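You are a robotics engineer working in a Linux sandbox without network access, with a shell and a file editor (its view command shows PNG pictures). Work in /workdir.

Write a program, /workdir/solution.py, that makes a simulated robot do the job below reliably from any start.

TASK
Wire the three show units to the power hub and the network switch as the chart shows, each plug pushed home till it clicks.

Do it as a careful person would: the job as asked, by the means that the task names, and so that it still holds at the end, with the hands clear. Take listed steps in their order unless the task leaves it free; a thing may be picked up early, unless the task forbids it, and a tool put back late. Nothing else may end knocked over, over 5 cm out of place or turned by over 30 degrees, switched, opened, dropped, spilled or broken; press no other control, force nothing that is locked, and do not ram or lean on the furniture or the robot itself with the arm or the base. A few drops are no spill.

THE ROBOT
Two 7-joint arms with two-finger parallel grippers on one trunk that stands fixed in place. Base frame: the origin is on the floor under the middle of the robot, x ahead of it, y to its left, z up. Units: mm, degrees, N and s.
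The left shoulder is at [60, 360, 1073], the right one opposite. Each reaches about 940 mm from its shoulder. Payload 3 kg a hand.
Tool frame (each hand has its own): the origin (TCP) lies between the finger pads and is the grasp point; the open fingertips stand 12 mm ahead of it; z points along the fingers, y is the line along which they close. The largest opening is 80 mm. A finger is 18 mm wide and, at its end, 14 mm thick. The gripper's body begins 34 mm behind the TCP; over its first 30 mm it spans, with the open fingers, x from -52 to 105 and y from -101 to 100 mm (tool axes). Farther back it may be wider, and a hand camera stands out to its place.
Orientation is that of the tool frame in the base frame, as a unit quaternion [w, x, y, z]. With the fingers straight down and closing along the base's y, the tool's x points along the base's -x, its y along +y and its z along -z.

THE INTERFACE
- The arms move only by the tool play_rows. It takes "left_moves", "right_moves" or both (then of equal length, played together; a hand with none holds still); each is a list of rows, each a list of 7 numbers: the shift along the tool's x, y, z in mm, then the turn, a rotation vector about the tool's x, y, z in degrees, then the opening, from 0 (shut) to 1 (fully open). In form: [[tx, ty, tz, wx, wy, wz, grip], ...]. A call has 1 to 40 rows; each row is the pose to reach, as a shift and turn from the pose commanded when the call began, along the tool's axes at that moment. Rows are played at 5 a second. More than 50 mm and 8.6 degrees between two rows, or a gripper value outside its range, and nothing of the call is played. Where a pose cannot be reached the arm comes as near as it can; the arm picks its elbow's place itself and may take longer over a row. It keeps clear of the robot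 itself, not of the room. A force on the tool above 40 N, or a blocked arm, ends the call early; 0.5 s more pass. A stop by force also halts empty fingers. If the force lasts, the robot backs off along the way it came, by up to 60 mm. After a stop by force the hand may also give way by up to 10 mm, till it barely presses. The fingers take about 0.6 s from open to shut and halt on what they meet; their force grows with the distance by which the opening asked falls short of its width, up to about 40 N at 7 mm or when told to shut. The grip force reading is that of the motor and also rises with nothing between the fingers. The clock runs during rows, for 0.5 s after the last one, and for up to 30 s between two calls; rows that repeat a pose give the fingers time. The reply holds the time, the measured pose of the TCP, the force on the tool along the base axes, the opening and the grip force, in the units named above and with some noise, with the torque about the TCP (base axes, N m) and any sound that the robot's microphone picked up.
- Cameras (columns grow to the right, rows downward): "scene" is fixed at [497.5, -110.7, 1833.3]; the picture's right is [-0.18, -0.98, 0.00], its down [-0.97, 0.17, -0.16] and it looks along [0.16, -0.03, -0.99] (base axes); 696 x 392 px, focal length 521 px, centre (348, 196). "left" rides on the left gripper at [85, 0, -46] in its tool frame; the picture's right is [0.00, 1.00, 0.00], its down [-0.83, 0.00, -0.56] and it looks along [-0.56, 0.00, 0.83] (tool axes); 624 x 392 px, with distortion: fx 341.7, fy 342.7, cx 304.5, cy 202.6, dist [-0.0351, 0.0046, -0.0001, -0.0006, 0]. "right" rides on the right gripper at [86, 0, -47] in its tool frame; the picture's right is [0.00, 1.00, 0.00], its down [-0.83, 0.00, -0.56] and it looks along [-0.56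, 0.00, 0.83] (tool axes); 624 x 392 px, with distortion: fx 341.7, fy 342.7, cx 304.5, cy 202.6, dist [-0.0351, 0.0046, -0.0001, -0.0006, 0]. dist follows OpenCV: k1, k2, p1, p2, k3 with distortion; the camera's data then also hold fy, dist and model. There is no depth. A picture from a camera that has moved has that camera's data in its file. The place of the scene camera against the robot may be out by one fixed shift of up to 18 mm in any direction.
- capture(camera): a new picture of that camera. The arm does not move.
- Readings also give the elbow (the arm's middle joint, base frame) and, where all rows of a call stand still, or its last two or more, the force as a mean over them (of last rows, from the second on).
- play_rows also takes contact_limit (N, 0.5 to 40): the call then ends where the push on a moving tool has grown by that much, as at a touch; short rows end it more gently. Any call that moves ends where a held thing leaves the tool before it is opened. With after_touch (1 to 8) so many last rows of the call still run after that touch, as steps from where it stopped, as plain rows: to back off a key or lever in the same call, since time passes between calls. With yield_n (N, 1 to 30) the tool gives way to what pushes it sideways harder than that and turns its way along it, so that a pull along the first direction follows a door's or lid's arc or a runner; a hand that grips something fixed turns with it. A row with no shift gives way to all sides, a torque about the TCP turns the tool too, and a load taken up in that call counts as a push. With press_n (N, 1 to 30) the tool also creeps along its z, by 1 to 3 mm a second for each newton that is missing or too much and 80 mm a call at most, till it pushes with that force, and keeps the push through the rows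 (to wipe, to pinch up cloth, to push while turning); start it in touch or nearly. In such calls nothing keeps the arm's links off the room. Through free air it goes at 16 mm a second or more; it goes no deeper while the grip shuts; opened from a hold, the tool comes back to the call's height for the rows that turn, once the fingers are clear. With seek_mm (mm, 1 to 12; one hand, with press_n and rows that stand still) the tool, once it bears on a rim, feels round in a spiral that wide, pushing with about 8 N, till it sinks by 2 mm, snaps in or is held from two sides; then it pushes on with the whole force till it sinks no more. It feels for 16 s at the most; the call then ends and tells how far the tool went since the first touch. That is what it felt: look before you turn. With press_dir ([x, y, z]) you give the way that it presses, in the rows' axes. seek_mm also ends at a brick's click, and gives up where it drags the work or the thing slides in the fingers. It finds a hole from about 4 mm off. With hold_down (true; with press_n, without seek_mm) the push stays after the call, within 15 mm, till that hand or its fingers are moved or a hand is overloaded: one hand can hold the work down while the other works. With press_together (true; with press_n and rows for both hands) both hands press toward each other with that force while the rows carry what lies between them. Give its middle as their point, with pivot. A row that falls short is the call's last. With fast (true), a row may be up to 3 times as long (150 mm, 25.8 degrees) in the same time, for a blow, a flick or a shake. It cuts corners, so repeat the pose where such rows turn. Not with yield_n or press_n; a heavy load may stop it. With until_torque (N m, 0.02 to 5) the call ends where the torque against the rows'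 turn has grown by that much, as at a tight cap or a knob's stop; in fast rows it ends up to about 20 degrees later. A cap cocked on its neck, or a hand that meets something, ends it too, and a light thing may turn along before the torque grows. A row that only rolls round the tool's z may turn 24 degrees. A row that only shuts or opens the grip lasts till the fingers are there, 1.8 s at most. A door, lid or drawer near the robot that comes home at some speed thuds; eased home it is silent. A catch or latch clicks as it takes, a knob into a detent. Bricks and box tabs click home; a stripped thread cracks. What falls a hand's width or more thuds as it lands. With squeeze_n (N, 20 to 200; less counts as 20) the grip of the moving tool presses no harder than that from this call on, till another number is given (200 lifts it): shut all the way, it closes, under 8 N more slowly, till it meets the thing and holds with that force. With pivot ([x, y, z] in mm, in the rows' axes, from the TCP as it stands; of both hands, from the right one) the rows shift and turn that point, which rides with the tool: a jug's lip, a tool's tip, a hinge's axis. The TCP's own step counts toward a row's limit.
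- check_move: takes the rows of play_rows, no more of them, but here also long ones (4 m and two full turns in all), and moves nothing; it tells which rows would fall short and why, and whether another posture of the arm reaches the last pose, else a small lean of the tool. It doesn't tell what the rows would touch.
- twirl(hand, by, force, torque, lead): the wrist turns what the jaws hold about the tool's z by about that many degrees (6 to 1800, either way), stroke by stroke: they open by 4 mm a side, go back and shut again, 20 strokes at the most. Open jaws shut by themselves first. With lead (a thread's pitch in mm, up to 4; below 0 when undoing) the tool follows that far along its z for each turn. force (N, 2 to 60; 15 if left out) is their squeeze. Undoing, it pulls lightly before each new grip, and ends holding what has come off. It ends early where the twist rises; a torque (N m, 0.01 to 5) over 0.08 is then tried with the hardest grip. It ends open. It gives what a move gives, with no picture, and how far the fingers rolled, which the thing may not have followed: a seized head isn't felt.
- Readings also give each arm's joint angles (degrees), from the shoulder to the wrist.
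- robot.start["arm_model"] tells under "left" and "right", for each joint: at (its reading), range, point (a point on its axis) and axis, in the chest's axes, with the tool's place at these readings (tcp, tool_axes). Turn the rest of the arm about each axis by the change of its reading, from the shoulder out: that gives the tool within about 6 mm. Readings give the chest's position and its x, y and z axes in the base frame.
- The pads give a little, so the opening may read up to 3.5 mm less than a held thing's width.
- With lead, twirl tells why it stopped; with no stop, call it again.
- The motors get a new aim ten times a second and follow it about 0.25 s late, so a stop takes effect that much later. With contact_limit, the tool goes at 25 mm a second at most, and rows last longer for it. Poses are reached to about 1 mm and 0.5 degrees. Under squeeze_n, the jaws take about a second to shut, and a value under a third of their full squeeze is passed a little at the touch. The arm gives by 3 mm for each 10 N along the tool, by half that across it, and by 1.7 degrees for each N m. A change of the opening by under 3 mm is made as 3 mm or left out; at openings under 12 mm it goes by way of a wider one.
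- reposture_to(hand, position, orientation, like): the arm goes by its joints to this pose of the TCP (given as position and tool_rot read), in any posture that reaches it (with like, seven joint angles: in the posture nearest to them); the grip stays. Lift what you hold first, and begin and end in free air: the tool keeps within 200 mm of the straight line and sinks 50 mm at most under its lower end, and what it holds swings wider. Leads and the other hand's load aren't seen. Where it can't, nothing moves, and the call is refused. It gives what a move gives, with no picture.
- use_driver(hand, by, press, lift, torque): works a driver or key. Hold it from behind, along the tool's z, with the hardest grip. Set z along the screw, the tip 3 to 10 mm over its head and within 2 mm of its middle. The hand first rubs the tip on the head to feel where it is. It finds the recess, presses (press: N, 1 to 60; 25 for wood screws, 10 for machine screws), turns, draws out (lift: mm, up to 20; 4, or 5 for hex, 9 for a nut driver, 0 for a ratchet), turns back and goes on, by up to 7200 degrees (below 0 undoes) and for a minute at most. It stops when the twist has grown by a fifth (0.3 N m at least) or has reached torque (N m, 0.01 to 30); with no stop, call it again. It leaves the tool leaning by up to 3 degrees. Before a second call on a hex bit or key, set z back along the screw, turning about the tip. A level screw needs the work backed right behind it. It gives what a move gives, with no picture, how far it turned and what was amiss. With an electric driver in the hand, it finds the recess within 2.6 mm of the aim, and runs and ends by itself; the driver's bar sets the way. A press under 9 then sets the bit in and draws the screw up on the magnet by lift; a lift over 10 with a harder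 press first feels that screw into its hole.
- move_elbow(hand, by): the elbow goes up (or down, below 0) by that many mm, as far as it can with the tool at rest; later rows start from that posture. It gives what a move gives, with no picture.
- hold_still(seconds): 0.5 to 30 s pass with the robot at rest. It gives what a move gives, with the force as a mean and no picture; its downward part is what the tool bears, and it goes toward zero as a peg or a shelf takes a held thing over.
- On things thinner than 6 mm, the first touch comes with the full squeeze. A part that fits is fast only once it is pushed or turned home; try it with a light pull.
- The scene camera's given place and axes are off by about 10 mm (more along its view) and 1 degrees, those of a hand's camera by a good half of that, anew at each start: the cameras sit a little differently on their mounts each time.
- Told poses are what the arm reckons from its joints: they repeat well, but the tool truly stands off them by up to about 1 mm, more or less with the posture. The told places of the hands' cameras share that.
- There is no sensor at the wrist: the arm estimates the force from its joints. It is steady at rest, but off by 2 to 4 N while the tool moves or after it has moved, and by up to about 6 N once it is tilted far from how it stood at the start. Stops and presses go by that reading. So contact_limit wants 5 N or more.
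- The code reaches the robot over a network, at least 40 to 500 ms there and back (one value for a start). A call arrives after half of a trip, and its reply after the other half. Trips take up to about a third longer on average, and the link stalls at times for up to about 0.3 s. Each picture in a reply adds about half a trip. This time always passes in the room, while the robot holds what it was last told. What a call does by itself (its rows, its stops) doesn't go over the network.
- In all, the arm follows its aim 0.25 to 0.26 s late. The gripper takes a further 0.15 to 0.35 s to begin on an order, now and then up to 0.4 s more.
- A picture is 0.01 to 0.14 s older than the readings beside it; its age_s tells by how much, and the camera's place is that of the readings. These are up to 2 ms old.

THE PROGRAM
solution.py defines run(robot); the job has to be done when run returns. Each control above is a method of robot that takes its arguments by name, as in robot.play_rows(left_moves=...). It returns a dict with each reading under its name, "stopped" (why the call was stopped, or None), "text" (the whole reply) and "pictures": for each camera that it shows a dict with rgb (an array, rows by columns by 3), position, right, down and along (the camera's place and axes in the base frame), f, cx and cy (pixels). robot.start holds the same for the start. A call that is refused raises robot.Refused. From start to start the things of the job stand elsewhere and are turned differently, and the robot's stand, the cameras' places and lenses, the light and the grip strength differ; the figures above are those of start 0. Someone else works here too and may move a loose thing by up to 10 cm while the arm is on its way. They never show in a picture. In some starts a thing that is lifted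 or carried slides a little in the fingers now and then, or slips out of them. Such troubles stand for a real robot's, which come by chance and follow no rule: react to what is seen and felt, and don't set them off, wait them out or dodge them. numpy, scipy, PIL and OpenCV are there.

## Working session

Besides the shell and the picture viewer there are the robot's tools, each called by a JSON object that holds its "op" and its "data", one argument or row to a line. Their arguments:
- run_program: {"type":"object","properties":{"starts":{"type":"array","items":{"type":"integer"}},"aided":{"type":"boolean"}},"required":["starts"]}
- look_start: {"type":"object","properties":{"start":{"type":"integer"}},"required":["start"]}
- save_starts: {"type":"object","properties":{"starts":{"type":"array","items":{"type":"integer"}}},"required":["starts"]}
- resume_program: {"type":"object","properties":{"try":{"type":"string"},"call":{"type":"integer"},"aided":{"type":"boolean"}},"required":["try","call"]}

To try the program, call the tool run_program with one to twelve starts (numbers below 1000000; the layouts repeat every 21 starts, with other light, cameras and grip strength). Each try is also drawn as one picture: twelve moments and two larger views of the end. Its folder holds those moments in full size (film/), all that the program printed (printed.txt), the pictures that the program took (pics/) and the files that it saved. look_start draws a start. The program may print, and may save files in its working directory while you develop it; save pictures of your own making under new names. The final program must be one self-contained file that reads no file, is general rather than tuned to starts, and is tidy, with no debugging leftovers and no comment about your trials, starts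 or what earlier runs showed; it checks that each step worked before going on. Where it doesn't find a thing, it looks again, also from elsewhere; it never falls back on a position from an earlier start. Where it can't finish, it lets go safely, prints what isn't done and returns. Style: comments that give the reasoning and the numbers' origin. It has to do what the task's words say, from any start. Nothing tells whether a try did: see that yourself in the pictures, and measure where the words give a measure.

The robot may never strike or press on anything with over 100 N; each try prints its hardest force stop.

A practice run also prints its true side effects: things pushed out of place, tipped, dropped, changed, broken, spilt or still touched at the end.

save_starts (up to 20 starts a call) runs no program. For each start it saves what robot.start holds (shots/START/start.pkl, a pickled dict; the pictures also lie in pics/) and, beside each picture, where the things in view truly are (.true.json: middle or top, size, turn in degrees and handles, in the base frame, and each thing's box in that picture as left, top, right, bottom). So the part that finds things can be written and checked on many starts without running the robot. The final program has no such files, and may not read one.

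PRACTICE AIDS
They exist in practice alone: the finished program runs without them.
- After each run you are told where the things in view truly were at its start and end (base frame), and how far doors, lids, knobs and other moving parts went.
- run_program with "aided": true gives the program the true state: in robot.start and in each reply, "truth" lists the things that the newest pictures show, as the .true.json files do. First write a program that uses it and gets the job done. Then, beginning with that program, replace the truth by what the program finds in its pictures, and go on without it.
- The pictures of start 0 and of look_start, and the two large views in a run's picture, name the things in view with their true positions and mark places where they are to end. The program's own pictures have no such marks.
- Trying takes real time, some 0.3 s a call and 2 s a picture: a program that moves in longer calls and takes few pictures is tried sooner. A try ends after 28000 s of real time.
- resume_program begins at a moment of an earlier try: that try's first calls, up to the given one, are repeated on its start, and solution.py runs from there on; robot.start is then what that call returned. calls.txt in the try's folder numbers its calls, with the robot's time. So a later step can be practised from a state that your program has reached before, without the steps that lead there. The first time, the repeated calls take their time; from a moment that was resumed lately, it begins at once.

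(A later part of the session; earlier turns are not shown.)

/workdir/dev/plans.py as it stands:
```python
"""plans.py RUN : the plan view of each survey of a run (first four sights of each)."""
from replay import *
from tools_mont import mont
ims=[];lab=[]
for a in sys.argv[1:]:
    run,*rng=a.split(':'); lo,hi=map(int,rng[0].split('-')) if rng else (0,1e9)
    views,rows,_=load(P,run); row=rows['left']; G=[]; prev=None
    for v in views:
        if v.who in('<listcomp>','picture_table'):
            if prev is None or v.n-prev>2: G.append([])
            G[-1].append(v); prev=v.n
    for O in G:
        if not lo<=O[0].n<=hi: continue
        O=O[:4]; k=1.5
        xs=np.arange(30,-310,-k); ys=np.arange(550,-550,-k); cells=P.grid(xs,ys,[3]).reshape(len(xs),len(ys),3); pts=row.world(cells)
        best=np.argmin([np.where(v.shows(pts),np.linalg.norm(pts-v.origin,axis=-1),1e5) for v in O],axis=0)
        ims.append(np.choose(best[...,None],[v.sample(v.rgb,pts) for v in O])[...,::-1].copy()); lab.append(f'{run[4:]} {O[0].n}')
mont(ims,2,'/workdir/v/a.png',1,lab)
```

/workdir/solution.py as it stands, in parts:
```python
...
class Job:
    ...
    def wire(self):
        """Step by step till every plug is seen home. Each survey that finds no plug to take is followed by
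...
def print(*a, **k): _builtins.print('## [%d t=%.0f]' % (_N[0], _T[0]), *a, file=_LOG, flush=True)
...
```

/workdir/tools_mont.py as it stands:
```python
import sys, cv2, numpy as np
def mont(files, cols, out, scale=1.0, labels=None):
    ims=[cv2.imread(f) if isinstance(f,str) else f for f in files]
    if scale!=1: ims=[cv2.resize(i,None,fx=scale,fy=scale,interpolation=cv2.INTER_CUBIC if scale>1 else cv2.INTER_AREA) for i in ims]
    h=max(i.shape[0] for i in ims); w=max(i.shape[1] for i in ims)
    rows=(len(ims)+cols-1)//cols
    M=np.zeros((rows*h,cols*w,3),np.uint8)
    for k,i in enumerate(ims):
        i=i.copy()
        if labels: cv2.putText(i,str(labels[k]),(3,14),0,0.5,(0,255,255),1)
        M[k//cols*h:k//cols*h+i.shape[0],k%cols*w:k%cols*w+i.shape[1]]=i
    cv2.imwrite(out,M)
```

```bash
cd /workdir && diff src_051/p5_job.py src/p5_job.py; wc -l src/*.py; cat dev/mkexp.py; ls dev; ls
```

```text
454c454,455
<         seen, the lead is lifted whole, which draws it in from any side, and paid out toward its socket."""
---
>         seen, the lead is lifted whole, which draws it in from any side, and paid out toward its socket. But one
>         that hangs over the edge from under other leads is slid back low, as lifting it would tip them over."""
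463c464,469
<         if step.far is None:
---
>         if step.far is not None:
>             places.append(taut(245, far[1] + 25 * side, length - 70))
>         elif self.lying_on(plug.lead) and self.hangs(plug.lead):
>             rest = np.median(self.at_edge(self.course(plug.lead))[:, 1]) + 150 * side
>             places = [taut(120, rest, CARRY_HEIGHT)]
>         else:
469,470d474
<         else:
<             places.append(taut(245, far[1] + 25 * side, length - 70))
  258 src/p1_base.py
  152 src/p2_row.py
  373 src/p3_see.py
  190 src/p4_plan.py
  660 src/p5_job.py
 1633 total
"""python3 dev/mkexp.py RUN body.py : solution.py = src + harness + a run() that restores the job's calibration."""
import sys,pickle,subprocess; sys.path[:0]=['/workdir','/workdir/dev']
from data import *
P=prod(); run=sys.argv[1]; views,rows,_=load(P,run); d=pickle.load(open(f'/workdir/runs/{run}/log.pkl','rb'))
table=P.measure_table([v for v in views if v.who in('<listcomp>','picture_table')][:4],rows['left'])
fix={v['hand']:v['fix'].tolist() for v in d['views']}
src=f'''
def _run(robot):
    job = Job(robot); job.table = np.array({table.tolist()})
    job.rows = {{h: Row(np.array(r[0]), r[1]) for h, r in {({h:(r[0].tolist(),float(r[1])) for h,r in d['rows'].items()})}.items()}}
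    _ROWS.update({{h: (r.origin + [0, 0, SOCKET_HEIGHT], r.heading) for h, r in job.rows.items()}})
    job.arms.camera_fix = {{h: np.array(f) for h, f in {fix}.items()}}
'''+''.join('    '+l for l in open(sys.argv[2]))
open('/tmp/exp.py','w').write(src); subprocess.run(['/workdir/build.sh','/tmp/exp.py'])
ba0.py
base.py
cam.py
collect.py
data.py
debug.py
ends.py
exp_common.py
exp_roll.py
exp_slide.py
expic.py
ins.py
mkexp.py
pic.py
plans.py
replay.py
seg.py
show.py
side.py
steps.py
sum.sh
t1.py
t10.py
t11.py
t12.py
t13.py
t14.py
t15.py
t16.py
t17.py
t18.py
t19.py
t2.py
t20.py
t21.py
t3.py
t30.py
t31.py
t32.py
t33.py
t34.py
t4.py
t40.py
t41.py
t5.py
t6.py
t7.py
t8.py
t9.py
tidy1.py
why.py
__pycache__
build.sh
dev
pics
runs
shots
solution.py
src
src_010
src_013
src_014
src_016
src_017
src_019
src_024
src_036
src_043
src_049
src_051
start0
tools_mont.py
v
```

```bash
cd /workdir && cat src/p5_job.py | sed -n 1,420p
```

```text
# -------------------------------------------------------------------------------- doing the job
MAX_STEPS = 40                  # twelve plugs, and room for moving and turning them
SURE = 0.25                     # match of a plug beyond doubt; one in the open gives 0.5 to 0.9
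# Where a hand surveys from: before the faces, above the table, and its pitch. From the first the
# camera takes in the table from its front edge to the boxes; the others are for a second look.
LOOKOUTS = [(204, 207, -5), (150, 170, 4), (210, 130, 22), (90, 230, -14)]


@dataclass
class Step:
    """A plug to take with a hand. far: the lead's other plug, if it is known. drag: that plug
    cannot be taken where it lies, and is to be drawn out by this one. aside: the plug is only to be
    moved out of another lead's way."""
    cost: float
    hand: str
    plug: Plug
    socket: str
    far: np.ndarray
    drag: bool = False
    aside: bool = False

    @property
    def far_end(self):
        """far, or else where it would be if the lead lay nearly straight."""
        straight = self.plug.centre - (lead_length(self.plug.lead) - 40) * self.plug.axes[:, 0]
        return straight if self.far is None else self.far


class Job:
    def __init__(self, robot):
        self.arms = Arms(robot)
        self.rows, self.table, self.sights, self.loose = {}, None, [], {}
        self.clicked = set()                # sockets at which a click was heard
        self.seated = set()                 # those of them whose plug is still there
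        self.tried = []                     # the lead of each step that plugged nothing in
        self.missed = []                    # plugs that could not be taken as they lay
        self.decoys = []                    # supposed plugs that a close look did not bear out
        self.hauled = []                    # the lead of each rescue from the table's edge
        self.set_aside = set()              # sockets whose plug was moved out of the way
        self.relaid = set()                 # sockets whose plug was last left to right itself
        self.crossings = set()              # upper and lower lead, as seen since either was last handled

    # ---- looking
    def over_table(self, hand, outward, lookout=LOOKOUTS[0]):
        row, (before, above, pitch) = self.rows[hand], lookout
        return row.world([-before, outward * SIDE[hand], above]), tool_axes(row.heading, pitch)

    def park(self, hand):
        if not self.arms.is_at(hand, self.over_table(hand, 425), 20.0):
            self.arms.travel({hand: self.over_table(hand, 425)})

    def find_sockets(self):
        middles = locate_row(self.arms)
        for hand in HANDS:
            self.arms.travel({OTHER[hand]: (middles[hand] + [-240, -440 * SIDE[hand], 200], tool_axes())})
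            self.rows[hand] = calibrate(self.arms, hand, middles[hand])

    def picture_table(self, lookout):
        """Four sights of the table; the hand that is nearer the middle looks there first."""
        views, inner = [], min(HANDS, key=lambda h: abs(self.rows[h].local(self.arms.pose(h)[0])[1]))
        for hand in (inner, OTHER[inner]):
            self.arms.travel({each: self.over_table(each, 140 if each == hand else 425, lookout) for each in HANDS})
            views += [self.arms.look(each) for each in HANDS]
        if self.table is None:
            self.table = measure_table(views, self.rows['left'])
        return [Sight(view, self.rows[view.hand], self.table) for view in views]

    def seated_plug(self, hand, socket):
        """A plug that is home: the front of its body is flush with the box."""
        row, lead = self.rows[hand], SOCKETS[socket][1]
        return Plug(lead, row.sockets[socket] - (12.5 if lead in POWER else 10.5) * row.axes[:, 0], row.heading)

    def open_sockets(self, lead):
        return [name for name in lead_sockets(lead) if name not in self.seated]

    def is_tied(self, lead):
        """Whether one of its plugs is in, and the other not."""
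        return len(self.open_sockets(lead)) == 1

    def seated_plugs(self, hand, lead):
        return [self.seated_plug(hand, name) for name in lead_sockets(lead) if name in self.seated]

    def survey(self, lookouts):
        """Find the loose plugs of the unfinished leads. While one is not seen clearly, the table is
        looked at from another place. The pale tip of a network plug can pass for a white plug, so
        the network plugs are found first."""
        self.sights = []
        for lookout in lookouts:
            self.sights += self.picture_table(lookout)
            self.loose, tips, clear = {}, [], True
            for lead in filter(self.open_sockets, NETWORK + POWER):
                decoys = [plug.centre for plug in self.decoys if plug.lead == lead] + tips * (lead == 'white')
                wanted = len(self.open_sockets(lead))
                found = spot_plugs(self.sights, self.rows['left'], lead, self.seated_plugs('left', lead), decoys)
                self.loose[lead] = found[:wanted]
                tips += [plug.centre + 17 * plug.axes[:, 0] for plug in self.loose[lead] if lead in NETWORK]
                clear &= sum(plug.match > SURE for plug in self.loose[lead]) == wanted
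            if clear:
                break
        pairs = {(upper, lower) for lower, sight in product(self.loose, self.sights)
                 for upper in crossing_leads(sight, lower)}
        self.crossings |= set(filter(self.may_meet, pairs))

    def may_meet(self, leads):
        """Whether leads are long enough to meet between their ends; shade can pass for a black cord."""
        places = self.rows['left'].world(grid(np.arange(-300, 101, 10), np.arange(-600, 601, 10), [5]))
        for lead in leads:
            ends = [plug.centre for plug in self.loose.get(lead, []) + self.seated_plugs('left', lead)]
            if len(ends) == 2:
                places = places[np.linalg.norm(places[:, None] - ends, axis=-1).sum(1) < lead_length(lead) + 15]
        return len(places) > 0

    def look_closely(self, hand, centre, heading, stands):
        """Sights of a place from stands: ahead of it, to its left, above it, and the hand's pitch."""
        row, sights = self.rows[hand], []
        places = centre + np.array(stands)[:, :3] @ attitude(heading).T
        # Kept before the faces, the camera sees past the boxes and the hand stays off the chart.
        places[:2] -= max(row.local(places[:2])[:, 0].max() + 15, 0) * row.axes[:, 0]
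        places -= np.outer(np.maximum(row.local(places)[:, 0] + 15, 0), row.axes[:, 0])
        for place, (*_, pitch) in zip(places, stands):
            axes = tool_axes(heading, pitch)
            outward = (place - SHOULDER[hand]) * [1, 1, 0]
            lean = turn(3 * np.cross(outward, UP) / np.linalg.norm(outward))
            for _ in range(8):                          # leaning away from the shoulder adds reach
                if self.arms.reach_left(hand, place, axes) < 15:
                    axes = lean @ axes
            self.arms.go(hand, (place, axes), step=48, opening=FULL_OPENING)
            sights.append(Sight(self.arms.look(hand), row, self.table))
        return sights

    def inspect(self):
        """Look down on each box's plugs along the row; only those seen in place count as seated.
        Returns by how much each of them seems to stand out of its socket."""
        proud = {}
        for offset, half_width, *_ in BOXES[:5]:
            names = [name for name in self.clicked if abs(SOCKETS[name][0] - offset) < half_width]
            if not names:
                continue
            hand = nearer_hand(self.rows['left'].world([0, offset, 0]))
            row = self.rows[hand]
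            self.park(OTHER[hand])
            sights = self.look_closely(hand, row.world([-25, offset, SOCKET_HEIGHT]), row.heading - 90 * SIDE[hand],
                                       [(-70, 0, 100, 10), (-10, 0, 100, 0)])
            for name in names:
                home = self.seated_plug(hand, name)
                if is_there(sights, home):
                    plug = PlugFit(sights, home.lead, home.centre).refine(home, [1, 1, 0], 40)[1]
                    proud[name] = (home.centre - plug.centre) @ row.axes[:, 0]
        self.seated = set(proud)
        return proud

    def clearance(self, lead):
        """For each cell of the table: the distance to other leads, boxes and edges; and the cells."""
        def other_leads(sight):
            own = cv2.dilate(sight.cords[lead], np.ones((13, 13)))      # with its pale parts and its shade
            return np.max([cord * (1 - own * (colour in ('white', 'black')))
                           for colour, cord in sight.cords.items() if colour != lead], axis=0)

        taken, cells = plan_view(self.rows['left'], self.sights, other_leads, 3)
        shown, _ = plan_view(self.rows['left'], self.sights, lambda sight: ~sight.hidden, 3)
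        free = (np.nan_to_num(taken).max(0) < 0.5) & (np.nan_to_num(shown).max(0) > 0.5)
        return 2 * cv2.distanceTransform(free.astype(np.uint8), cv2.DIST_L2, 5), cells

    def lying_on(self, lead):
        return {upper for upper, lower in self.crossings if lower == lead}

    def course(self, lead):
        """The points of the table at which a lead is seen, in the row's axes."""
        maps, cells = plan_view(self.rows['left'], self.sights, lambda sight: sight.cords[lead], 3)
        return cells[np.nan_to_num(maps).max(0) > 0.5]

    def at_edge(self, points):
        return points[np.minimum(points - self.table[0], self.table[1] - points)[:, :2].min(1) < 7]

    def hangs(self, lead, spread=50):
        """Whether a lead's plug hangs over the table's edge, whence a nudge may send it to the floor. Its
        cord then crosses the edge within spread mm; one that runs along the edge may only bow out to it."""
        if sum(plug.match > SURE for plug in self.loose[lead]) == len(self.open_sockets(lead)):
            return False
        crossing = self.at_edge(self.course(lead))
        return len(crossing) > 3 and np.ptp(np.percentile(crossing, [10, 90], axis=0), axis=0).max() < spread

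    # ---- choosing
    def misses(self, plug):
        return sum(other.lead == plug.lead and np.linalg.norm(other.centre - plug.centre) < 15 for other in self.missed)

    def best_hand(self, plug, socket):
        """Cost and hand of the best grasp, as far as the survey tells; the cost is infinite if none.
        A hand works up to 180 mm past the robot's middle."""
        hands = [hand for hand in HANDS if plug.centre[1] * SIDE[hand] > -180]
        for along in (-3, 8):
            options = [(grasp.cost, hand) for hand in hands
                       for grasp in plan_grasps(self.rows[hand], hand, plug, socket, along)]
            if options:
                return min(options)
        return np.inf, nearer_hand(plug.centre)

    def ends_of(self, lead):
        """Each loose plug of a lead, with its socket and the lead's other end. The left plug goes to the left."""
        row, sockets = self.rows['left'], self.open_sockets(lead)
        plugs = sorted(self.loose[lead], key=lambda plug: -row.local(plug.centre)[1])
        if len(plugs) == 1 < len(sockets) and plugs[0].axes[:, 0] @ row.axes[:, 1] < 0:
            sockets = sockets[1:]                       # a plug that points right is the right end
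        fixed = [row.sockets[name] for name in lead_sockets(lead) if name in self.seated]
        return [(plug, socket, (fixed + [other.centre for other in plugs if other is not plug] + [None])[0])
                for plug, socket in zip(plugs, sockets)]

    def step_for(self, plug, socket, far):
        return Step(*self.best_hand(plug, socket), plug, socket, far)

    def next_for(self, lead):
        """The step that a lead needs. Of two plugs, that goes first which is harder to take or could be
        pushed off the table. If only one can be taken, the other is drawn out by it, unless that would
        lift a finished lead."""
        row, steps = self.rows['left'], [self.step_for(*end) for end in self.ends_of(lead)]
        hopeful = [step for step in steps if self.misses(step.plug) < 3]
        easy = [step for step in hopeful if step.cost < np.inf]
        if not easy:
            return min(steps, key=lambda step: (self.misses(step.plug), row.local(step.plug.centre)[0]))
        if len(easy) < len(hopeful) and self.lying_on(lead) - set(self.loose):
            return max(hopeful, key=lambda step: step.cost)
        brink = self.table[0, 0] + 55                   # a plug's length inside the front edge
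        step = max(easy, key=lambda step: step.cost + max(brink - row.local(step.plug.centre)[0], 0) / 5)
        step.drag = len(easy) < 2 and not self.is_tied(lead)
        return step

    def in_the_way(self, lead):
        """The ends of other leads that a lead will hinder once it is in, each with a cost: it may lie on
        their plugs (within the 24 mm that the open fingers need), or get hooked with them."""
        row, found = self.rows['left'], []
        for plug, socket, far in (end for other in self.loose if other != lead for end in self.ends_of(other)):
            place = row.local(plug.centre)
            cost = (2.5 * (np.linalg.norm(final_loop(lead) - place[:2], axis=1).min() < 24)
                    + 8 * (far is not None and would_hook(lead, place, row.local(far), socket)))
            found += [(cost, (plug, socket, far))] * int(cost > 0)
        return found

    def lateness(self, step, steps):
        """How long a lead's step should wait. A lead that may fall off the table goes first, then one that
        is begun. Else a lead is preferred that lies on top, near the boxes and clear of others, and whose
        arch will hinder the others least. A lead that keeps giving trouble, or is in doubt, has to wait."""
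        row, lead = self.rows['left'], step.plug.lead
        places = row.local(np.array([plug.centre for plug in self.loose[lead]]))
        room, cells = self.clearance(lead)
        crowding = sum(max(24 - room.flat[np.argmin(np.linalg.norm(cells - place, axis=-1))], 0) for place in places)
        pinned = sum(would_cross(lead, row.local(other.plug.centre), row.local(other.far))
                     for other in steps if other is not step and other.drag and other.far is not None)
        urgency = 70 * self.hangs(lead) + 30 * self.is_tied(lead) + 3 * (self.tried[-1:] == [lead])
        order = ((8 + 8 * step.drag) * len(self.lying_on(lead) & set(self.loose)) - places[:, 0].max() / 15
                 + crowding / 10 + 14 * pinned + sum(cost for cost, _ in self.in_the_way(lead)))
        trouble = (5 * max(self.tried.count(lead) - 2, 0) + 20 * (step.far is None) + 30 * (step.plug.match < SURE)
                   + 50 * (self.misses(step.plug) > 2))
        return order + trouble - urgency

    def choose(self):
        """The next step, or None. Plugs that the chosen lead would hinder are moved aside first, once each."""
        steps = [self.next_for(lead) for lead, plugs in self.loose.items() if plugs]
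        best = min(steps, key=lambda step: self.lateness(step, steps), default=None)
        for _, end in self.in_the_way(best.plug.lead) if best and not self.hangs(best.plug.lead) else []:
            step = self.step_for(*end)
            if step.cost < 13 and step.socket not in self.set_aside and step.plug.match > SURE:
                self.set_aside.add(step.socket)
                step.aside = True
                return step
        return best

    def find_grasp(self, step, sights):
        """How to get at a measured plug: by its body, else by its cord, else with a rake of the shut
        fingers. Each miss at the same place puts the next of these ways first."""
        hand, row, plug, socket = step.hand, self.rows[step.hand], step.plug, step.socket
        others = [other for ends in self.loose.values() for other in ends
                  if other.lead != plug.lead or np.linalg.norm(other.centre - plug.centre) > 60]
        # A push on the first 40 mm of its cord would lever a seated plug out.
        others = [(other, -18) for other in others] + [(self.seated_plug(hand, name), -60) for name in self.seated]
        tops = np.concatenate([NOTHING] + [other.centre + grid(np.arange(end, 22, 3), [-4, 0, 4], [5]) @ other.axes.T
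                                           for other, end in others])
        further = []

        def cord_sights():
            if not further:
                stands = [(-75, 55, 100, 12), (-75, -55, 100, 12)]
                further.extend(self.look_closely(hand, plug.centre, plug.heading, stands))
            return sights + further

        def by_body():
            cords = other_cords(sights, plug, 40)
            return [grasp for along in (-3, -7, 4, 10, -13)
                    for grasp in plan_grasps(row, hand, plug, socket, along, cords, tops)]

        def by_cord():
            cords, grasps = other_cords(cord_sights(), plug, 135), []
            for distance, piece in trace_cord(cord_sights(), plug, row.table)[1::2]:
                piece.centre = piece.centre + distance * piece.axes[:, 0]
                grasps += plan_grasps(row, hand, piece, socket, -distance, cords, tops)
            return grasps

        def by_rake():
            return plan_rakes(row, hand, plug, trace_cord(cord_sights(), plug, row.table)[1::2], tops)

        ways = [by_body] if step.aside else [by_body, by_cord, by_rake]
        for way in np.roll(ways, -self.misses(plug)):
            for grasp in sorted(way(), key=lambda grasp: grasp.cost)[:8]:
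                if self.arms.can_reach(hand, grasp.back(60), grasp.back(0)):
                    return grasp
        return None

    def clear_spots(self, step, hold, taut_from=None):
        """Costs and tool poses for laying the plug where it will be easy to take, best first: away from
        boxes, edges and other leads, and not far off. The cord is springy. A loose lead is therefore laid
        straight from its other end, which slack would push away. One that is plugged in rests in an arc,
        70 mm short of its length and with the plug 38 degrees off the chord; bent harder, it springs back."""
        row, plug, length = self.rows[step.hand], step.plug, lead_length(step.plug.lead)
        room, cells = self.clearance(plug.lead)
        places, room = cells[::3, ::3].reshape(-1, 3) + 3 * UP, room[::3, ::3].ravel()
        coming = [lead for lead in self.loose if lead != plug.lead and step.aside]
        for lead in coming:
            room = np.minimum(room, cKDTree(final_loop(lead)).query(places[:, :2])[0] - 10)
        start, anchor = row.local(plug.centre), row.local(step.far_end if taut_from is None else taut_from)
        tied, chords = self.is_tied(plug.lead), places - anchor
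        span = length - 70 if tied else np.linalg.norm(start - anchor) if taut_from is None else length - 20
        slack, before = span - np.linalg.norm(chords, axis=1), -places[:, 0]
        headings = row.heading + bearing(chords) - 38 * tied * np.sign(chords[:, 1])
        # The hand's rail needs 120 mm before the boxes, and a plug that springs back 60 to 70 from the edges.
        to_front, to_side = -before - self.table[0, 0], self.table[1, 1] - abs(places[:, 1])
        cramped = np.maximum([120 - before, 70 - to_front, 60 - to_side], 0)
        costs = (np.linalg.norm(places - start, axis=1) / 30 + np.maximum(36 - room, 0) / 2 + cramped.sum(0) / 4
                 + np.max([slack / 12, (slack - 120) / 4, -slack / (3 if tied else 25)], axis=0))
        pushing = row.sockets[step.socket] - [15, 0, -8], tool_axes(0, 16)
        inserters = [hand for hand in HANDS if strain(hand, *pushing, spare=8) < np.inf]
        if not (step.drag or step.aside):               # a plug on the wrong side is handed across
            reach = {hand: Arms.reach_left(hand, row.world(places), FINGERS_DOWN) for hand in HANDS}
            shared = np.minimum(reach[step.hand], np.max([reach[hand] for hand in inserters or HANDS], axis=0))
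            costs += np.maximum(20 - shared, 0) / 4
        # Carried across a lead that lies on it, it would be wound round that lead.
        on_top = cKDTree(np.concatenate([NOTHING] + [self.course(lead) for lead in self.lying_on(plug.lead)])[:, :2])
        spots, usable = [], np.flatnonzero((room > 4) & (before > 70) & (to_front > 35))
        for i in usable[np.argsort(costs[usable])[:900:3]]:
            place = row.world(places[i])
            pose = hold.tool_for(place, attitude(headings[i], 0, 90 * plug.quarters))
            if free_run(row, *pose, hand_outline(24))[1] > 2 and row.local(pose[0])[0] > self.table[0, 0] + 20:
                later = min([strain(hand, place, tool_axes(headings[i], 10)) for hand in inserters] + [9])
                hooks = sum(would_hook(lead, places[i], anchor, step.socket) for lead in coming)
                wound = taut_from is None and on_top.query(np.linspace(start, places[i], 60)[:, :2])[0].min() < 3
                spots.append((costs[i] + 2 * strain(step.hand, *pose) + 2 * later + 10 * hooks + 6 * wound, pose))
        return sorted((spot for spot in spots if spot[0] < np.inf), key=lambda spot: spot[0])

    # ---- handling
    # The force reading is off by up to 4 N and a carried cord pulls with a few more. So a move that feels
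    # for the table stops at 7 to 10 N, and one that carries a lead at 14 to 18 N, before it tears anything out.
    def holds(self, grasp):
        """The gap reads up to 2 mm under a plug's width; a second cord in the grip adds 3 or more."""
        return -2.8 < self.arms.gap(grasp.hand) - grasp.width < 1.2

    def withdraw(self, hand):
        """Draw the fingers back and up. A free hand reads up to 4.5 N; more is a cord that has caught on a
        finger. The hand then goes down again and gives way to its pull, till the cord has dropped off."""
        arms, row = self.arms, self.rows[hand]
        low, axes = arms.pose(hand)
        low = low - 30 * axes[:, 2]
        for _ in range(3):
            arms.go(hand, (low, axes), (low + max(row.table + 110 - low[2], 0) * UP, axes), step=20)
            pull = np.array(arms.reading[hand + '_wrist_force'])
            if np.linalg.norm(pull) < 5.5:
                return
            arms.go(hand, (low, axes), step=20)
            way = pull * [1, 1, 0] / (np.linalg.norm(pull[:2]) + 1)
            arms.go(hand, (low + 35 * way, axes), step=5, contact_limit=10)
            low = arms.pose(hand)[0]

    def let_go(self, hand, opening=24.0):
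        self.arms.grip(hand, opening)
        self.withdraw(hand)

    def touch_down(self, grasp):
        """Go down to a grasp, the last of the way slowly and ready for a touch. The table's height is
        known to 2 mm, so a shallow grasp goes on by that much. Returns how far the hand fell short."""
        arms, hand = self.arms, grasp.hand
        arms.go(hand, grasp.back(60), grasp.back(40), opening=grasp.opening)
        arms.go(hand, grasp.back(22), step=8)
        arms.go(hand, grasp.back(-np.clip(4 - grasp.depth, 0, 2)), step=2.5, contact_limit=8)
        return (grasp.position - arms.pose(hand)[0]) @ grasp.axes[:, 2]

    def pick(self, grasp):
        """Take the plug and lift it. Returns its hold, or None with the hand empty and clear. The plug
        is lifted toward its cord, which slackens it and draws the plug out from under other leads."""
        arms, hand, row, plug = self.arms, grasp.hand, self.rows[grasp.hand], grasp.plug
        if self.touch_down(grasp) < 5:
            grasp.direct &= arms.grip(hand, 0.0, back=0.4)          # a jolt would have shifted the plug
            hold, ahead = hold_of(plug, *arms.pose(hand)), plug.axes[:, 0]
            if self.holds(grasp):
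                # A plug that sticks in the mouth of a socket has to come out straight.
                sticks = np.all(row.local(plug.centre + plug.tip * ahead)[::2] > [0, 25])
                clear = grasp.position - 20 * row.axes[:, 0] if sticks else grasp.back(20)[0] - 12 * ahead
                lifted = (clear - 15 * grasp.axes[:, 2] - 12 * ahead) * [1, 1, 0] + (row.table + CARRY_HEIGHT) * UP
                arms.go(hand, (clear, grasp.axes), (lifted, tool_axes(plug.heading, 10)), step=15, contact_limit=16)
                if self.holds(grasp):
                    return hold
        self.let_go(hand, grasp.opening)
        return None

    def rake(self, grasp):
        """Draw the lead toward the robot till the fingers can take it upright, 110 mm before the boxes.
        Behind the lead they keep just off the table; on top of it they press a little. They go most of the
        way back before they rise, or a cord that they have pushed aside would ride up on them."""
        arms, hand, row = self.arms, grasp.hand, self.rows[grasp.hand]
        behind = self.touch_down(grasp) < 3.5 and grasp.depth == 0
        start, axes = arms.pose(hand)
        start = start + (1.0 if behind else -1.0) * UP
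        stroke = max(row.local(start)[0] + 92, 35) * row.axes[:, 0]
        arms.go(hand, (start, axes), (start - stroke, axes), step=4, contact_limit=14)
        back = start - 0.2 * stroke + 4 * UP
        arms.go(hand, (arms.pose(hand)[0] + 4 * UP, axes), (back, axes), step=4, contact_limit=14)
        self.withdraw(hand)

    def lay_down(self, hand, pose, opening=24.0):
        """Lower the plug till it is just above the table or meets something, and let go."""
        position, axes = pose
        position = position + min(free_run(self.rows[hand], position, axes, hand_outline(22))[0], 0) * axes[:, 2]
        self.arms.go(hand, (position + 55 * UP, axes), step=20, contact_limit=14)
```

```bash
cd /workdir && cat src/p5_job.py | sed -n 420,660p; cat build.sh; ls /tmp/*.py | head -30
```

```text
        self.arms.go(hand, (position + 55 * UP, axes), step=20, contact_limit=14)
        position = self.arms.pose(hand)[0] * [1, 1, 0] + position[2] * UP
        self.arms.go(hand, (position + 22 * UP, axes), step=15)
        self.arms.go(hand, (position + 3 * UP, axes), step=2.5, contact_limit=7)
        self.let_go(hand, opening)

    def turn_over(self, hand, plug, spots):
        """Roll a network plug by 65 degrees, well past its balance at 40 to 50, and let it slide off the
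        finger onto its next face; the stiff cord turns the far plug along. If the arm cannot lean the short
        way to clip up, it goes the long way round, unless the far plug is in: that would twist the cord for
        good. False if it can do neither."""
        row, options = self.rows[hand], []
        for (cost, (position, upright)), swing, way in product(spots[:60:10], (0, 20, -20, 40, -40), (1, -1)):
            upright = rot('z', swing) @ upright
            axes = turn(65 * way * attitude(Arms.split(hand, upright)[0])[:, 0]) @ upright
            height = row.table + 14 - (hand_outline(50) @ axes.T)[:, 2].min()       # the rail clears other plugs
            position = position * [1, 1, 0] + height * UP
            long_way = way * plug.roll > 0 and abs(plug.quarters) == 1
            wrist_clear = row.local(position - 207 * axes[:, 2])[0] < -30           # of the boxes
            if wrist_clear and not (long_way and self.is_tied(plug.lead)):
                poses = [(position + 10 * UP, upright), (position + 10 * UP, axes), (position, axes),
                         (position - 35 * axes[:, 2], axes), (position - 35 * axes[:, 2] + 40 * UP, upright)]
                options.append((cost + abs(swing) / 12 + 12 * long_way + 0.5 * (way * plug.roll > 0), poses))
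        for _, poses in sorted(options, key=lambda option: option[0]):
            if self.arms.can_reach(hand, *poses):
                self.arms.go(hand, *poses[:3], step=15, contact_limit=18)
                self.arms.grip(hand, 50.0)
                self.arms.go(hand, *poses[3:], step=15)
                return True
        return False

    def draw_out(self, step, hold):
        """Pull the lead till its far plug lies some 120 mm before the boxes; returns that place. The lead is
        first raised along its own line, or it would sweep the others off the table. If the far plug was not
        seen, the lead is lifted whole, which draws it in from any side, and paid out toward its socket. But one
        that hangs over the edge from under other leads is slid back low, as lifting it would tip them over."""
        row, plug, length = self.rows[step.hand], step.plug, lead_length(step.plug.lead)
        near, far = row.local(plug.centre), row.local(step.far_end)
        side = np.sign(near[1] - far[1])

        def taut(before, start, height):                # the bend at the hand takes 30 mm of the length
            return [-before, start + side * np.sqrt((length - 30) ** 2 - height ** 2), height]

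        places, rest = [taut(max(-near[0], 50), far[1], 270)], far[1] + 70 * side
        if step.far is not None:
            places.append(taut(245, far[1] + 25 * side, length - 70))
        elif self.lying_on(plug.lead) and self.hangs(plug.lead):
            rest = np.median(self.at_edge(self.course(plug.lead))[:, 1]) + 150 * side
            places = [taut(120, rest, CARRY_HEIGHT)]
        else:
            side, top = (1 if step.socket == lead_sockets(plug.lead)[0] else -1), min(length + 10, 550)
            # The hand reaches 100 mm past the row's middle at that height, and the far plug hangs 60 behind it.
            above = SIDE[step.hand] * max(SIDE[step.hand] * (SOCKETS[step.socket][0] - side * (length - 130)), -100)
            rest = above - 60 * side
            places += [[-120, places[0][1], top], [-120, above, top], taut(120, rest, 0.65 * length)]
        axes = attitude(row.heading + side * 100, 0, 90 * plug.quarters)
        self.arms.go(step.hand, *[hold.tool_for(row.world(place), axes) for place in places], step=20, contact_limit=14)
        return row.world([-120, rest, 6])

    def hanging_cord(self, lead):
        """A grasp on a cord that runs over the table's edge, a little inside it and at another point each
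        time; None if there is none. The hand faces away from the edge."""
        course, fixed = self.course(lead), self.seated_plugs('left', lead)[0].centre
        edge = min(self.at_edge(course), key=lambda point: np.linalg.norm(self.rows['left'].world(point) - fixed))
        from_edge = np.linalg.norm(course - edge, axis=1) - 16 - 14 * (self.hauled.count(lead) % 3)
        point = np.median(course[np.argsort(abs(from_edge))[:12]], axis=0)
        hand = nearer_hand(self.rows['left'].world(point))
        row = self.rows[hand]
        inner = np.median(course[np.argsort(abs(from_edge - 25))[:12]], axis=0)
        guess = Plug(lead, row.world(point), row.heading + bearing(inner - edge))
        self.park(OTHER[hand])
        sights = self.look_closely(hand, guess.centre, guess.heading, [(0, 55, 100, 12), (0, -55, 100, 12)])
        piece = measure_cord(sights, guess)
        if piece is None:
            return None
        piece.centre = piece.centre + 30 * piece.axes[:, 0]
        grasps = plan_grasps(row, hand, piece, None, -30, other_cords(sights, piece, 60))
        return min(grasps, key=lambda grasp: grasp.cost, default=None)

    def haul_in(self, lead):
        """Take a lead that is plugged in at one end and hangs over the edge, and lay it along the row. Its tail
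        is lifted over the edge and lands far out; the hand then comes back, or the tail would curl up."""
        grasp = self.hanging_cord(lead)
        self.hauled.append(lead)
        if grasp is None:
            return
        hand, row = grasp.hand, self.rows[grasp.hand]
        if not (self.touch_down(grasp) < 5 and self.arms.grip(hand, 0.0, back=0.4) and self.holds(grasp)):
            return self.let_go(hand, grasp.opening)
        fixed, point = row.local(np.array([self.seated_plugs(hand, lead)[0].centre, grasp.position])) * [1, 1, 0]
        side = np.sign(SOCKETS[self.open_sockets(lead)[0]][0] - fixed[1])
        chord = max(0.92 * np.linalg.norm(point - fixed), 120)              # with some slack for the bend

        def taut(before, height, swing, pitch):
            aside = np.sqrt(max(chord ** 2 - before ** 2 - max(height - SOCKET_HEIGHT, 0) ** 2, 0))
            return row.world(fixed + [-before, side * aside, height]), tool_axes(row.heading - swing * side, pitch)

        above = row.world(fixed + 0.55 * (point - fixed) + 0.8 * chord * UP), tool_axes(row.heading - 10 * side, -30)
        self.arms.go(hand, above, taut(105, 160, 105, -35), taut(120, 80, 105, -25), step=20, contact_limit=14)
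        self.lay_down(hand, taut(min(0.85 * chord, 170), FINGERTIP + 25, 90, 10), 70.0)

    def push_into_box(self, hand):
        """The arguments for a straight push into a socket; 27 N is more than the stiffer network plugs take."""
        return dict(press_n=27, press_dir=(self.arms.pose(hand)[1].T @ self.rows[hand].axes[:, 0]).tolist())

    def press(self, grasp, hold, socket):
        """Push till the plug clicks. The robot feels for the hole itself. A plug that sticks in it is
        rocked a little, in two small circles. True if it clicked."""
        arms, hand, row = self.arms, grasp.hand, self.rows[grasp.hand]
        clicks, push = arms.clicks, self.push_into_box(hand)
        arms.play({hand: [arms.pose(hand)] * 5}, seek_mm=5, **push)
        if arms.clicks == clicks and self.holds(grasp):
            before = (at_socket(row, socket, hold, 0)[0] - arms.pose(hand)[0]) @ row.axes[:, 0]
            rocking = [turn([0, 4 * np.cos(a), 2 * np.sin(a)]) for a in np.linspace(0, 4 * np.pi, 16)]
            leans = [np.eye(3)] * 4 + rocking + [np.eye(3)] * 4
            arms.play({hand: [at_socket(row, socket, hold, before, lean=lean) for lean in leans]}, **push)
        return arms.clicks > clicks

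    def push_home(self, grasp, hold, socket):
        """Bring the plug to its socket and push it home. If that fails, draw it back; it is still held."""
        arms, hand, row = self.arms, grasp.hand, self.rows[grasp.hand]
        approach = at_socket(row, socket, hold, 25, above=40), at_socket(row, socket, hold, 12)
        if arms.go(hand, *approach, step=20, contact_limit=14) and self.holds(grasp):
            arms.go(hand, at_socket(row, socket, hold, 1.5), step=4, contact_limit=10)
            if self.press(grasp, hold, socket):
                return True
        position, axes = arms.pose(hand)
        position = position - 25 * row.axes[:, 0]
        arms.go(hand, (position, axes), (position + 40 * UP, axes), step=10)
        return False

    def press_again(self, socket):
        """Take a plug where it stands in its socket and push it. True if it clicked: it had been loose."""
        hand = nearer_hand(self.rows['left'].sockets[socket])
        row, plug, clicks = self.rows[hand], self.seated_plug(hand, socket), self.arms.clicks
        self.park(OTHER[hand])
        for grasp in sorted(plan_grasps(row, hand, plug, socket, -7), key=lambda grasp: grasp.cost)[:1]:
            self.arms.travel({hand: grasp.back(90)})
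            if self.touch_down(grasp) < 3 and self.arms.grip(hand, 0.0) and self.holds(grasp):
                self.arms.play({hand: [self.arms.pose(hand)] * 10}, **self.push_into_box(hand))
            self.let_go(hand, 22.0)
        return self.arms.clicks > clicks

    def check_sockets(self):
        """See which plugs are still in, and press those that stand out; the pictures tell that to about 1 mm.
        If more were heard to come out than are missing, some stand loose in their sockets; the plugs are
        pressed till these have clicked, the most protruding first."""
        expected, self.arms.pops = len(self.seated) - self.arms.pops, 0
        proud = self.inspect()
        for name in sorted(proud, key=proud.get, reverse=True):
            if expected < len(self.seated) or proud[name] > 1.5:
                expected += self.press_again(name)

    def finish(self):
        """A round plug has no clip, and a tug on its cord draws it out a little without a sound; so each gets
        a last push. True if every plug is then seen home."""
        for name, (_, lead) in SOCKETS.items():
            if lead in POWER:
                self.press_again(name)
        self.check_sockets()
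        return len(self.seated) == len(SOCKETS) and not self.arms.pops

    def carry_out(self, step):
        """One step. True if it left a plug seated."""
        hand, seen = step.hand, step.plug
        self.park(OTHER[hand])
        back = 30 * (len(self.decoys) % 2)              # a second look is from other places, in other shade
        stands = [(-5 - back, 55, 100, 12), (-5 - back, -55, 100, 12), (55 - back, 0, 85, -18)]
        sights = self.look_closely(hand, seen.centre, seen.heading, stands)
        # A cord that lies on another plug can pass for a plug, so a doubtful one has to match better from
        # close by. Each look that finds nothing lowers the bar, as a plug may be half hidden.
        least_match = max(SURE + 0.08 * (seen.match < SURE) - 0.05 * len(self.decoys), 0.1)
        step.plug = measure_plug(sights, seen, self.rows[hand], self.seated_plugs(hand, seen.lead), least_match)
        if step.plug is None:
            self.decoys.append(seen)
            return False
        grasp = self.find_grasp(step, sights)
        if grasp and not grasp.width:
            self.rake(grasp)
        hold = self.pick(grasp) if grasp and grasp.width else None
        if hold is None:
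            self.missed.append(seen)
            return False
        self.missed, self.decoys = [], []
        taut_from = self.draw_out(step, hold) if step.drag else None
        # While its other plug is not in sight, a lead is kept free to be drawn out again, unless it may fall.
        ready = grasp.direct and not step.aside and (step.far is not None or self.hangs(seen.lead))
        if ready and self.holds(grasp) and self.push_home(grasp, hold, step.socket):
            self.clicked.add(step.socket)
            self.seated.add(step.socket)
            self.let_go(hand, 22.0)
            return True
        if not self.holds(grasp):
            self.let_go(hand)
            return False
        spots = self.clear_spots(step, hold, taut_from)
        rolled = step.plug.quarters and not step.drag
        if rolled and self.is_tied(seen.lead):          # laid in an easy arc, such a cord mostly rights its plug
            self.relaid ^= {step.socket}
        if not (rolled and step.socket not in self.relaid and self.turn_over(hand, step.plug, spots)):
            self.lay_down(hand, spots[0][1] if spots else grasp.back(0))
        return False

    def wire(self):
        """Step by step till every plug is seen home. Each survey that finds no plug to take is followed by
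        one from other lookouts."""
        self.find_sockets()
        fruitless = 0
        for _ in range(MAX_STEPS):
            if fruitless == len(LOOKOUTS):
                raise GiveUp('the remaining plugs are not in sight')
            self.survey((LOOKOUTS * 2)[fruitless:fruitless + 2])
            hanging = [lead for lead in filter(self.is_tied, self.loose)
                       if self.hauled.count(lead) < 6 and self.hangs(lead, np.inf if fruitless else 50)]
            if hanging:
                self.haul_in(hanging[0])
                continue
            step = self.choose()
            if step is None:
                fruitless, self.decoys = fruitless + 1, []
            elif self.carry_out(step):
                fruitless = 0
            elif not step.aside:
                self.tried.append(SOCKETS[step.socket][1])
            self.crossings = {pair for pair in self.crossings if not step or SOCKETS[step.socket][1] not in pair}
            if step is None or self.arms.pops:
                self.check_sockets()
            if len(self.seated) == len(SOCKETS) and self.finish():
                return
        raise GiveUp('too many steps failed')


def run(robot):
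    job = Job(robot)
    try:
        job.wire()
        print('All twelve plugs clicked and were seen home.')
    except GiveUp as reason:
        print(f'Stopped: {reason}. Not plugged in:', ', '.join(name for name in SOCKETS if name not in job.seated))
    for hand in job.rows:               # every step ends with the hands empty
        job.park(hand)
#!/bin/sh
cd /workdir && cat src/p*.py dev/debug.py $1 > solution.py && python3 -m py_compile solution.py
/tmp/b.py
/tmp/body.py
/tmp/body175.py
/tmp/body175b.py
/tmp/body191.py
/tmp/body219.py
/tmp/body234.py
/tmp/body238.py
/tmp/exp.py
/tmp/st_lib.py
/tmp/w2_lib.py
/tmp/wring_lib.py
```

```bash
cd /workdir && cat /tmp/body219.py; cat > /tmp/body282.py <<'E'
global MAX_STEPS
MAX_STEPS = 5
job.find_sockets = lambda: None
job.clicked = {'switch 3', 'miner network', 'node power', 'hub 19 V'}
job.seated = set(job.clicked)
job.set_aside = {'switch 1', 'switch 2', 'server network'}
try:
    job.wire()
except GiveUp as e:
    print('giveup', e)
E
grep -n "SOCKETS = " -A 16 src/p1_base.py src/p2_row.py | head -30; python3 dev/mkexp.py 051_start282 /tmp/body282.py; tail -20 solution.py; sed -n 280,292p runs/051_start282/calls.txt
```

```text
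global MAX_STEPS
MAX_STEPS = 5
job.find_sockets = lambda: None
job.clicked = set(SOCKETS) - {'hub 5 V'}; job.seated = set(job.clicked)
try: job.wire()
except GiveUp as e: print(e)
job.picture_table(LOOKOUTS[0])
src/p1_base.py:29:SOCKETS = {
src/p1_base.py-30-    'hub 5 V': (330, 'black'), 'hub 12 V': (290, 'red'), 'hub 19 V': (250, 'white'),
src/p1_base.py-31-    'server power': (164, 'red'), 'server network': (116, 'yellow'),
src/p1_base.py-32-    'node power': (24, 'white'), 'node network': (-24, 'green'),
src/p1_base.py-33-    'miner power': (-116, 'black'), 'miner network': (-164, 'blue'),
src/p1_base.py-34-    'switch 1': (-250, 'yellow'), 'switch 2': (-290, 'green'), 'switch 3': (-330, 'blue'),
src/p1_base.py-35-}
src/p1_base.py-36-POWER, NETWORK = ('red', 'white', 'black'), ('yellow', 'green', 'blue')
src/p1_base.py-37-LEADS = POWER + NETWORK
src/p1_base.py-38-SOCKET_HEIGHT = 34.0
src/p1_base.py-39-# Solids of the row: offset to the left, half width, from and to behind the faces, height.
src/p1_base.py-40-BOXES = [(290, 65, 0, 72, 67), (140, 52, 0, 72, 67), (0, 52, 0, 82, 67), (-140, 52, 0, 72, 67),
src/p1_base.py-41-         (-290, 65, 0, 62, 67), (-140, 24, 20, 68, 80)]                # the last is the miner's fan
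src/p1_base.py-42-TAB_HALF_WIDTH, TAB_LENGTH, TAB_HEIGHT = 11, 22, 5                     # screw tab before each box
src/p1_base.py-43-
src/p1_base.py-44-# ---------------------------------------------------------------------------------- the robot
src/p1_base.py-45-HANDS = ('left', 'right')
        if _JOB: _JOB[0].picture_table(LOOKOUTS[0])
    finally:
        _pickle.dump(dict(views=_VIEWS, rows=_ROWS, extra=globals().get('_EXTRA')), open('log.pkl', 'wb'))
        print('END real %.0f cpu %.0f' % (_time.time() - _T0, _time.process_time()))

def _run(robot):
    job = Job(robot); job.table = np.array([[-271.0, -549.0, 0.0], [150.0, 547.0, 0.0]])
    job.rows = {h: Row(np.array(r[0]), r[1]) for h, r in {'left': ([798.3031830104779, -0.3001793207646127, 772.7528610349162], 0.0008074751686376922), 'right': ([798.429843492281, -0.7869679253117671, 774.0921138009733], 0.002101199674261485)}.items()}
    _ROWS.update({h: (r.origin + [0, 0, SOCKET_HEIGHT], r.heading) for h, r in job.rows.items()})
    job.arms.camera_fix = {h: np.array(f) for h, f in {'left': [-2.4141459100545757, 1.362366527754646, 5.626251608122938, -0.12431719566079531, 0.5181683755165996, -0.3125083396795838], 'right': [4.501225840284668, 6.3334065405320175, -6.935689445515062, 0.03633014335791605, -0.015903996274746906, 0.05933823298098169]}.items()}
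    global MAX_STEPS
    MAX_STEPS = 5
    job.find_sockets = lambda: None
    job.clicked = {'switch 3', 'miner network', 'node power', 'hub 19 V'}
    job.seated = set(job.clicked)
    job.set_aside = {'switch 1', 'switch 2', 'server network'}
    try:
        job.wire()
    except GiveUp as e:
        print('giveup', e)
280 518.0 s capture
281 518.1 s capture
282 524.0 s play_rows
283 528.8 s play_rows
284 528.9 s capture
285 530.6 s play_rows
286 530.7 s capture
287 532.6 s play_rows
288 532.7 s capture
289 537.9 s play_rows
290 537.9 s capture
291 538.1 s capture
292 540.5 s play_rows
```

{"op": "resume_program", "data": {
  "try": "051_start282",
  "call": 288
}}

```text
start 282: the program ran to its end; ended at 801 s after 128 calls; force stops 1, the hardest at 40 N; side effects: wr green lead a on the floor; wr green lead b on the floor; picture: runs/052_start282/film.png
truly, at the start (base frame, mm): red power lead middle [763.0, 249.0, 743.0]; red power plug middle [767.0, 427.0, 745.0], turned -1.0 degrees; red power plug middle [758.0, 71.0, 745.0], turned 179.0 degrees; blue network lead middle [739.0, -229.0, 770.0]; blue network plug middle [661.0, -385.0, 747.0], turned 159.0 degrees; blue network plug middle [837.0, -88.0, 810.0], turned -39.0 degrees; white power lead middle [642.0, 177.0, 743.0]; white power plug middle [648.0, -7.0, 745.0], turned -167.0 degrees; white power plug middle [667.0, 361.0, 745.0], turned -11.0 degrees; yellow network lead middle [704.0, 43.0, 743.0]; yellow network plug middle [746.0, 297.0, 746.0], turned -9.0 degrees; yellow network plug middle [662.0, -211.0, 746.0], turned 170.0 degrees; black power lead middle [634.0, -107.0, 743.0]; black power plug middle [607.0, 184.0, 745.0], turned 23.0 degrees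; black power plug middle [631.0, -402.0, 745.0], turned -177.0 degrees; green network lead middle [620.0, -125.0, 745.0]
truly, at the end (base frame, mm): red power lead middle [763.0, 249.0, 743.0]; red power plug middle [767.0, 427.0, 745.0], turned -1.0 degrees; red power plug middle [758.0, 71.0, 745.0], turned 179.0 degrees; blue network lead middle [701.0, -244.0, 762.0]; blue network plug middle [790.0, -330.0, 775.0], turned -90.0 degrees; blue network plug middle [790.0, -164.0, 775.0], turned -90.0 degrees; white power lead middle [709.0, 136.0, 754.0]; white power plug middle [788.0, 25.0, 774.0], turned -92.0 degrees; white power plug middle [787.0, 250.0, 773.0], turned -90.0 degrees; yellow network lead middle [693.0, 37.0, 753.0]; yellow network plug middle [790.0, 116.0, 775.0], turned -90.0 degrees; yellow network plug middle [569.0, -35.0, 746.0], turned 81.0 degrees; black power lead middle [580.0, -48.0, 674.0]; black power plug middle [788.0, -116.0, 774.0], turned 90.0 degrees; green network lead middle [516.0, -403.0, 3.0]; green network plug middle [564.0, -598.0, 6.0], turned -176.0 degrees
```

```bash
cd /workdir && cat runs/052_start282/printed.txt | cut -c1-200 | head -80; cd dev && python3 plans.py 052_start282
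```

```text
(no output)
```

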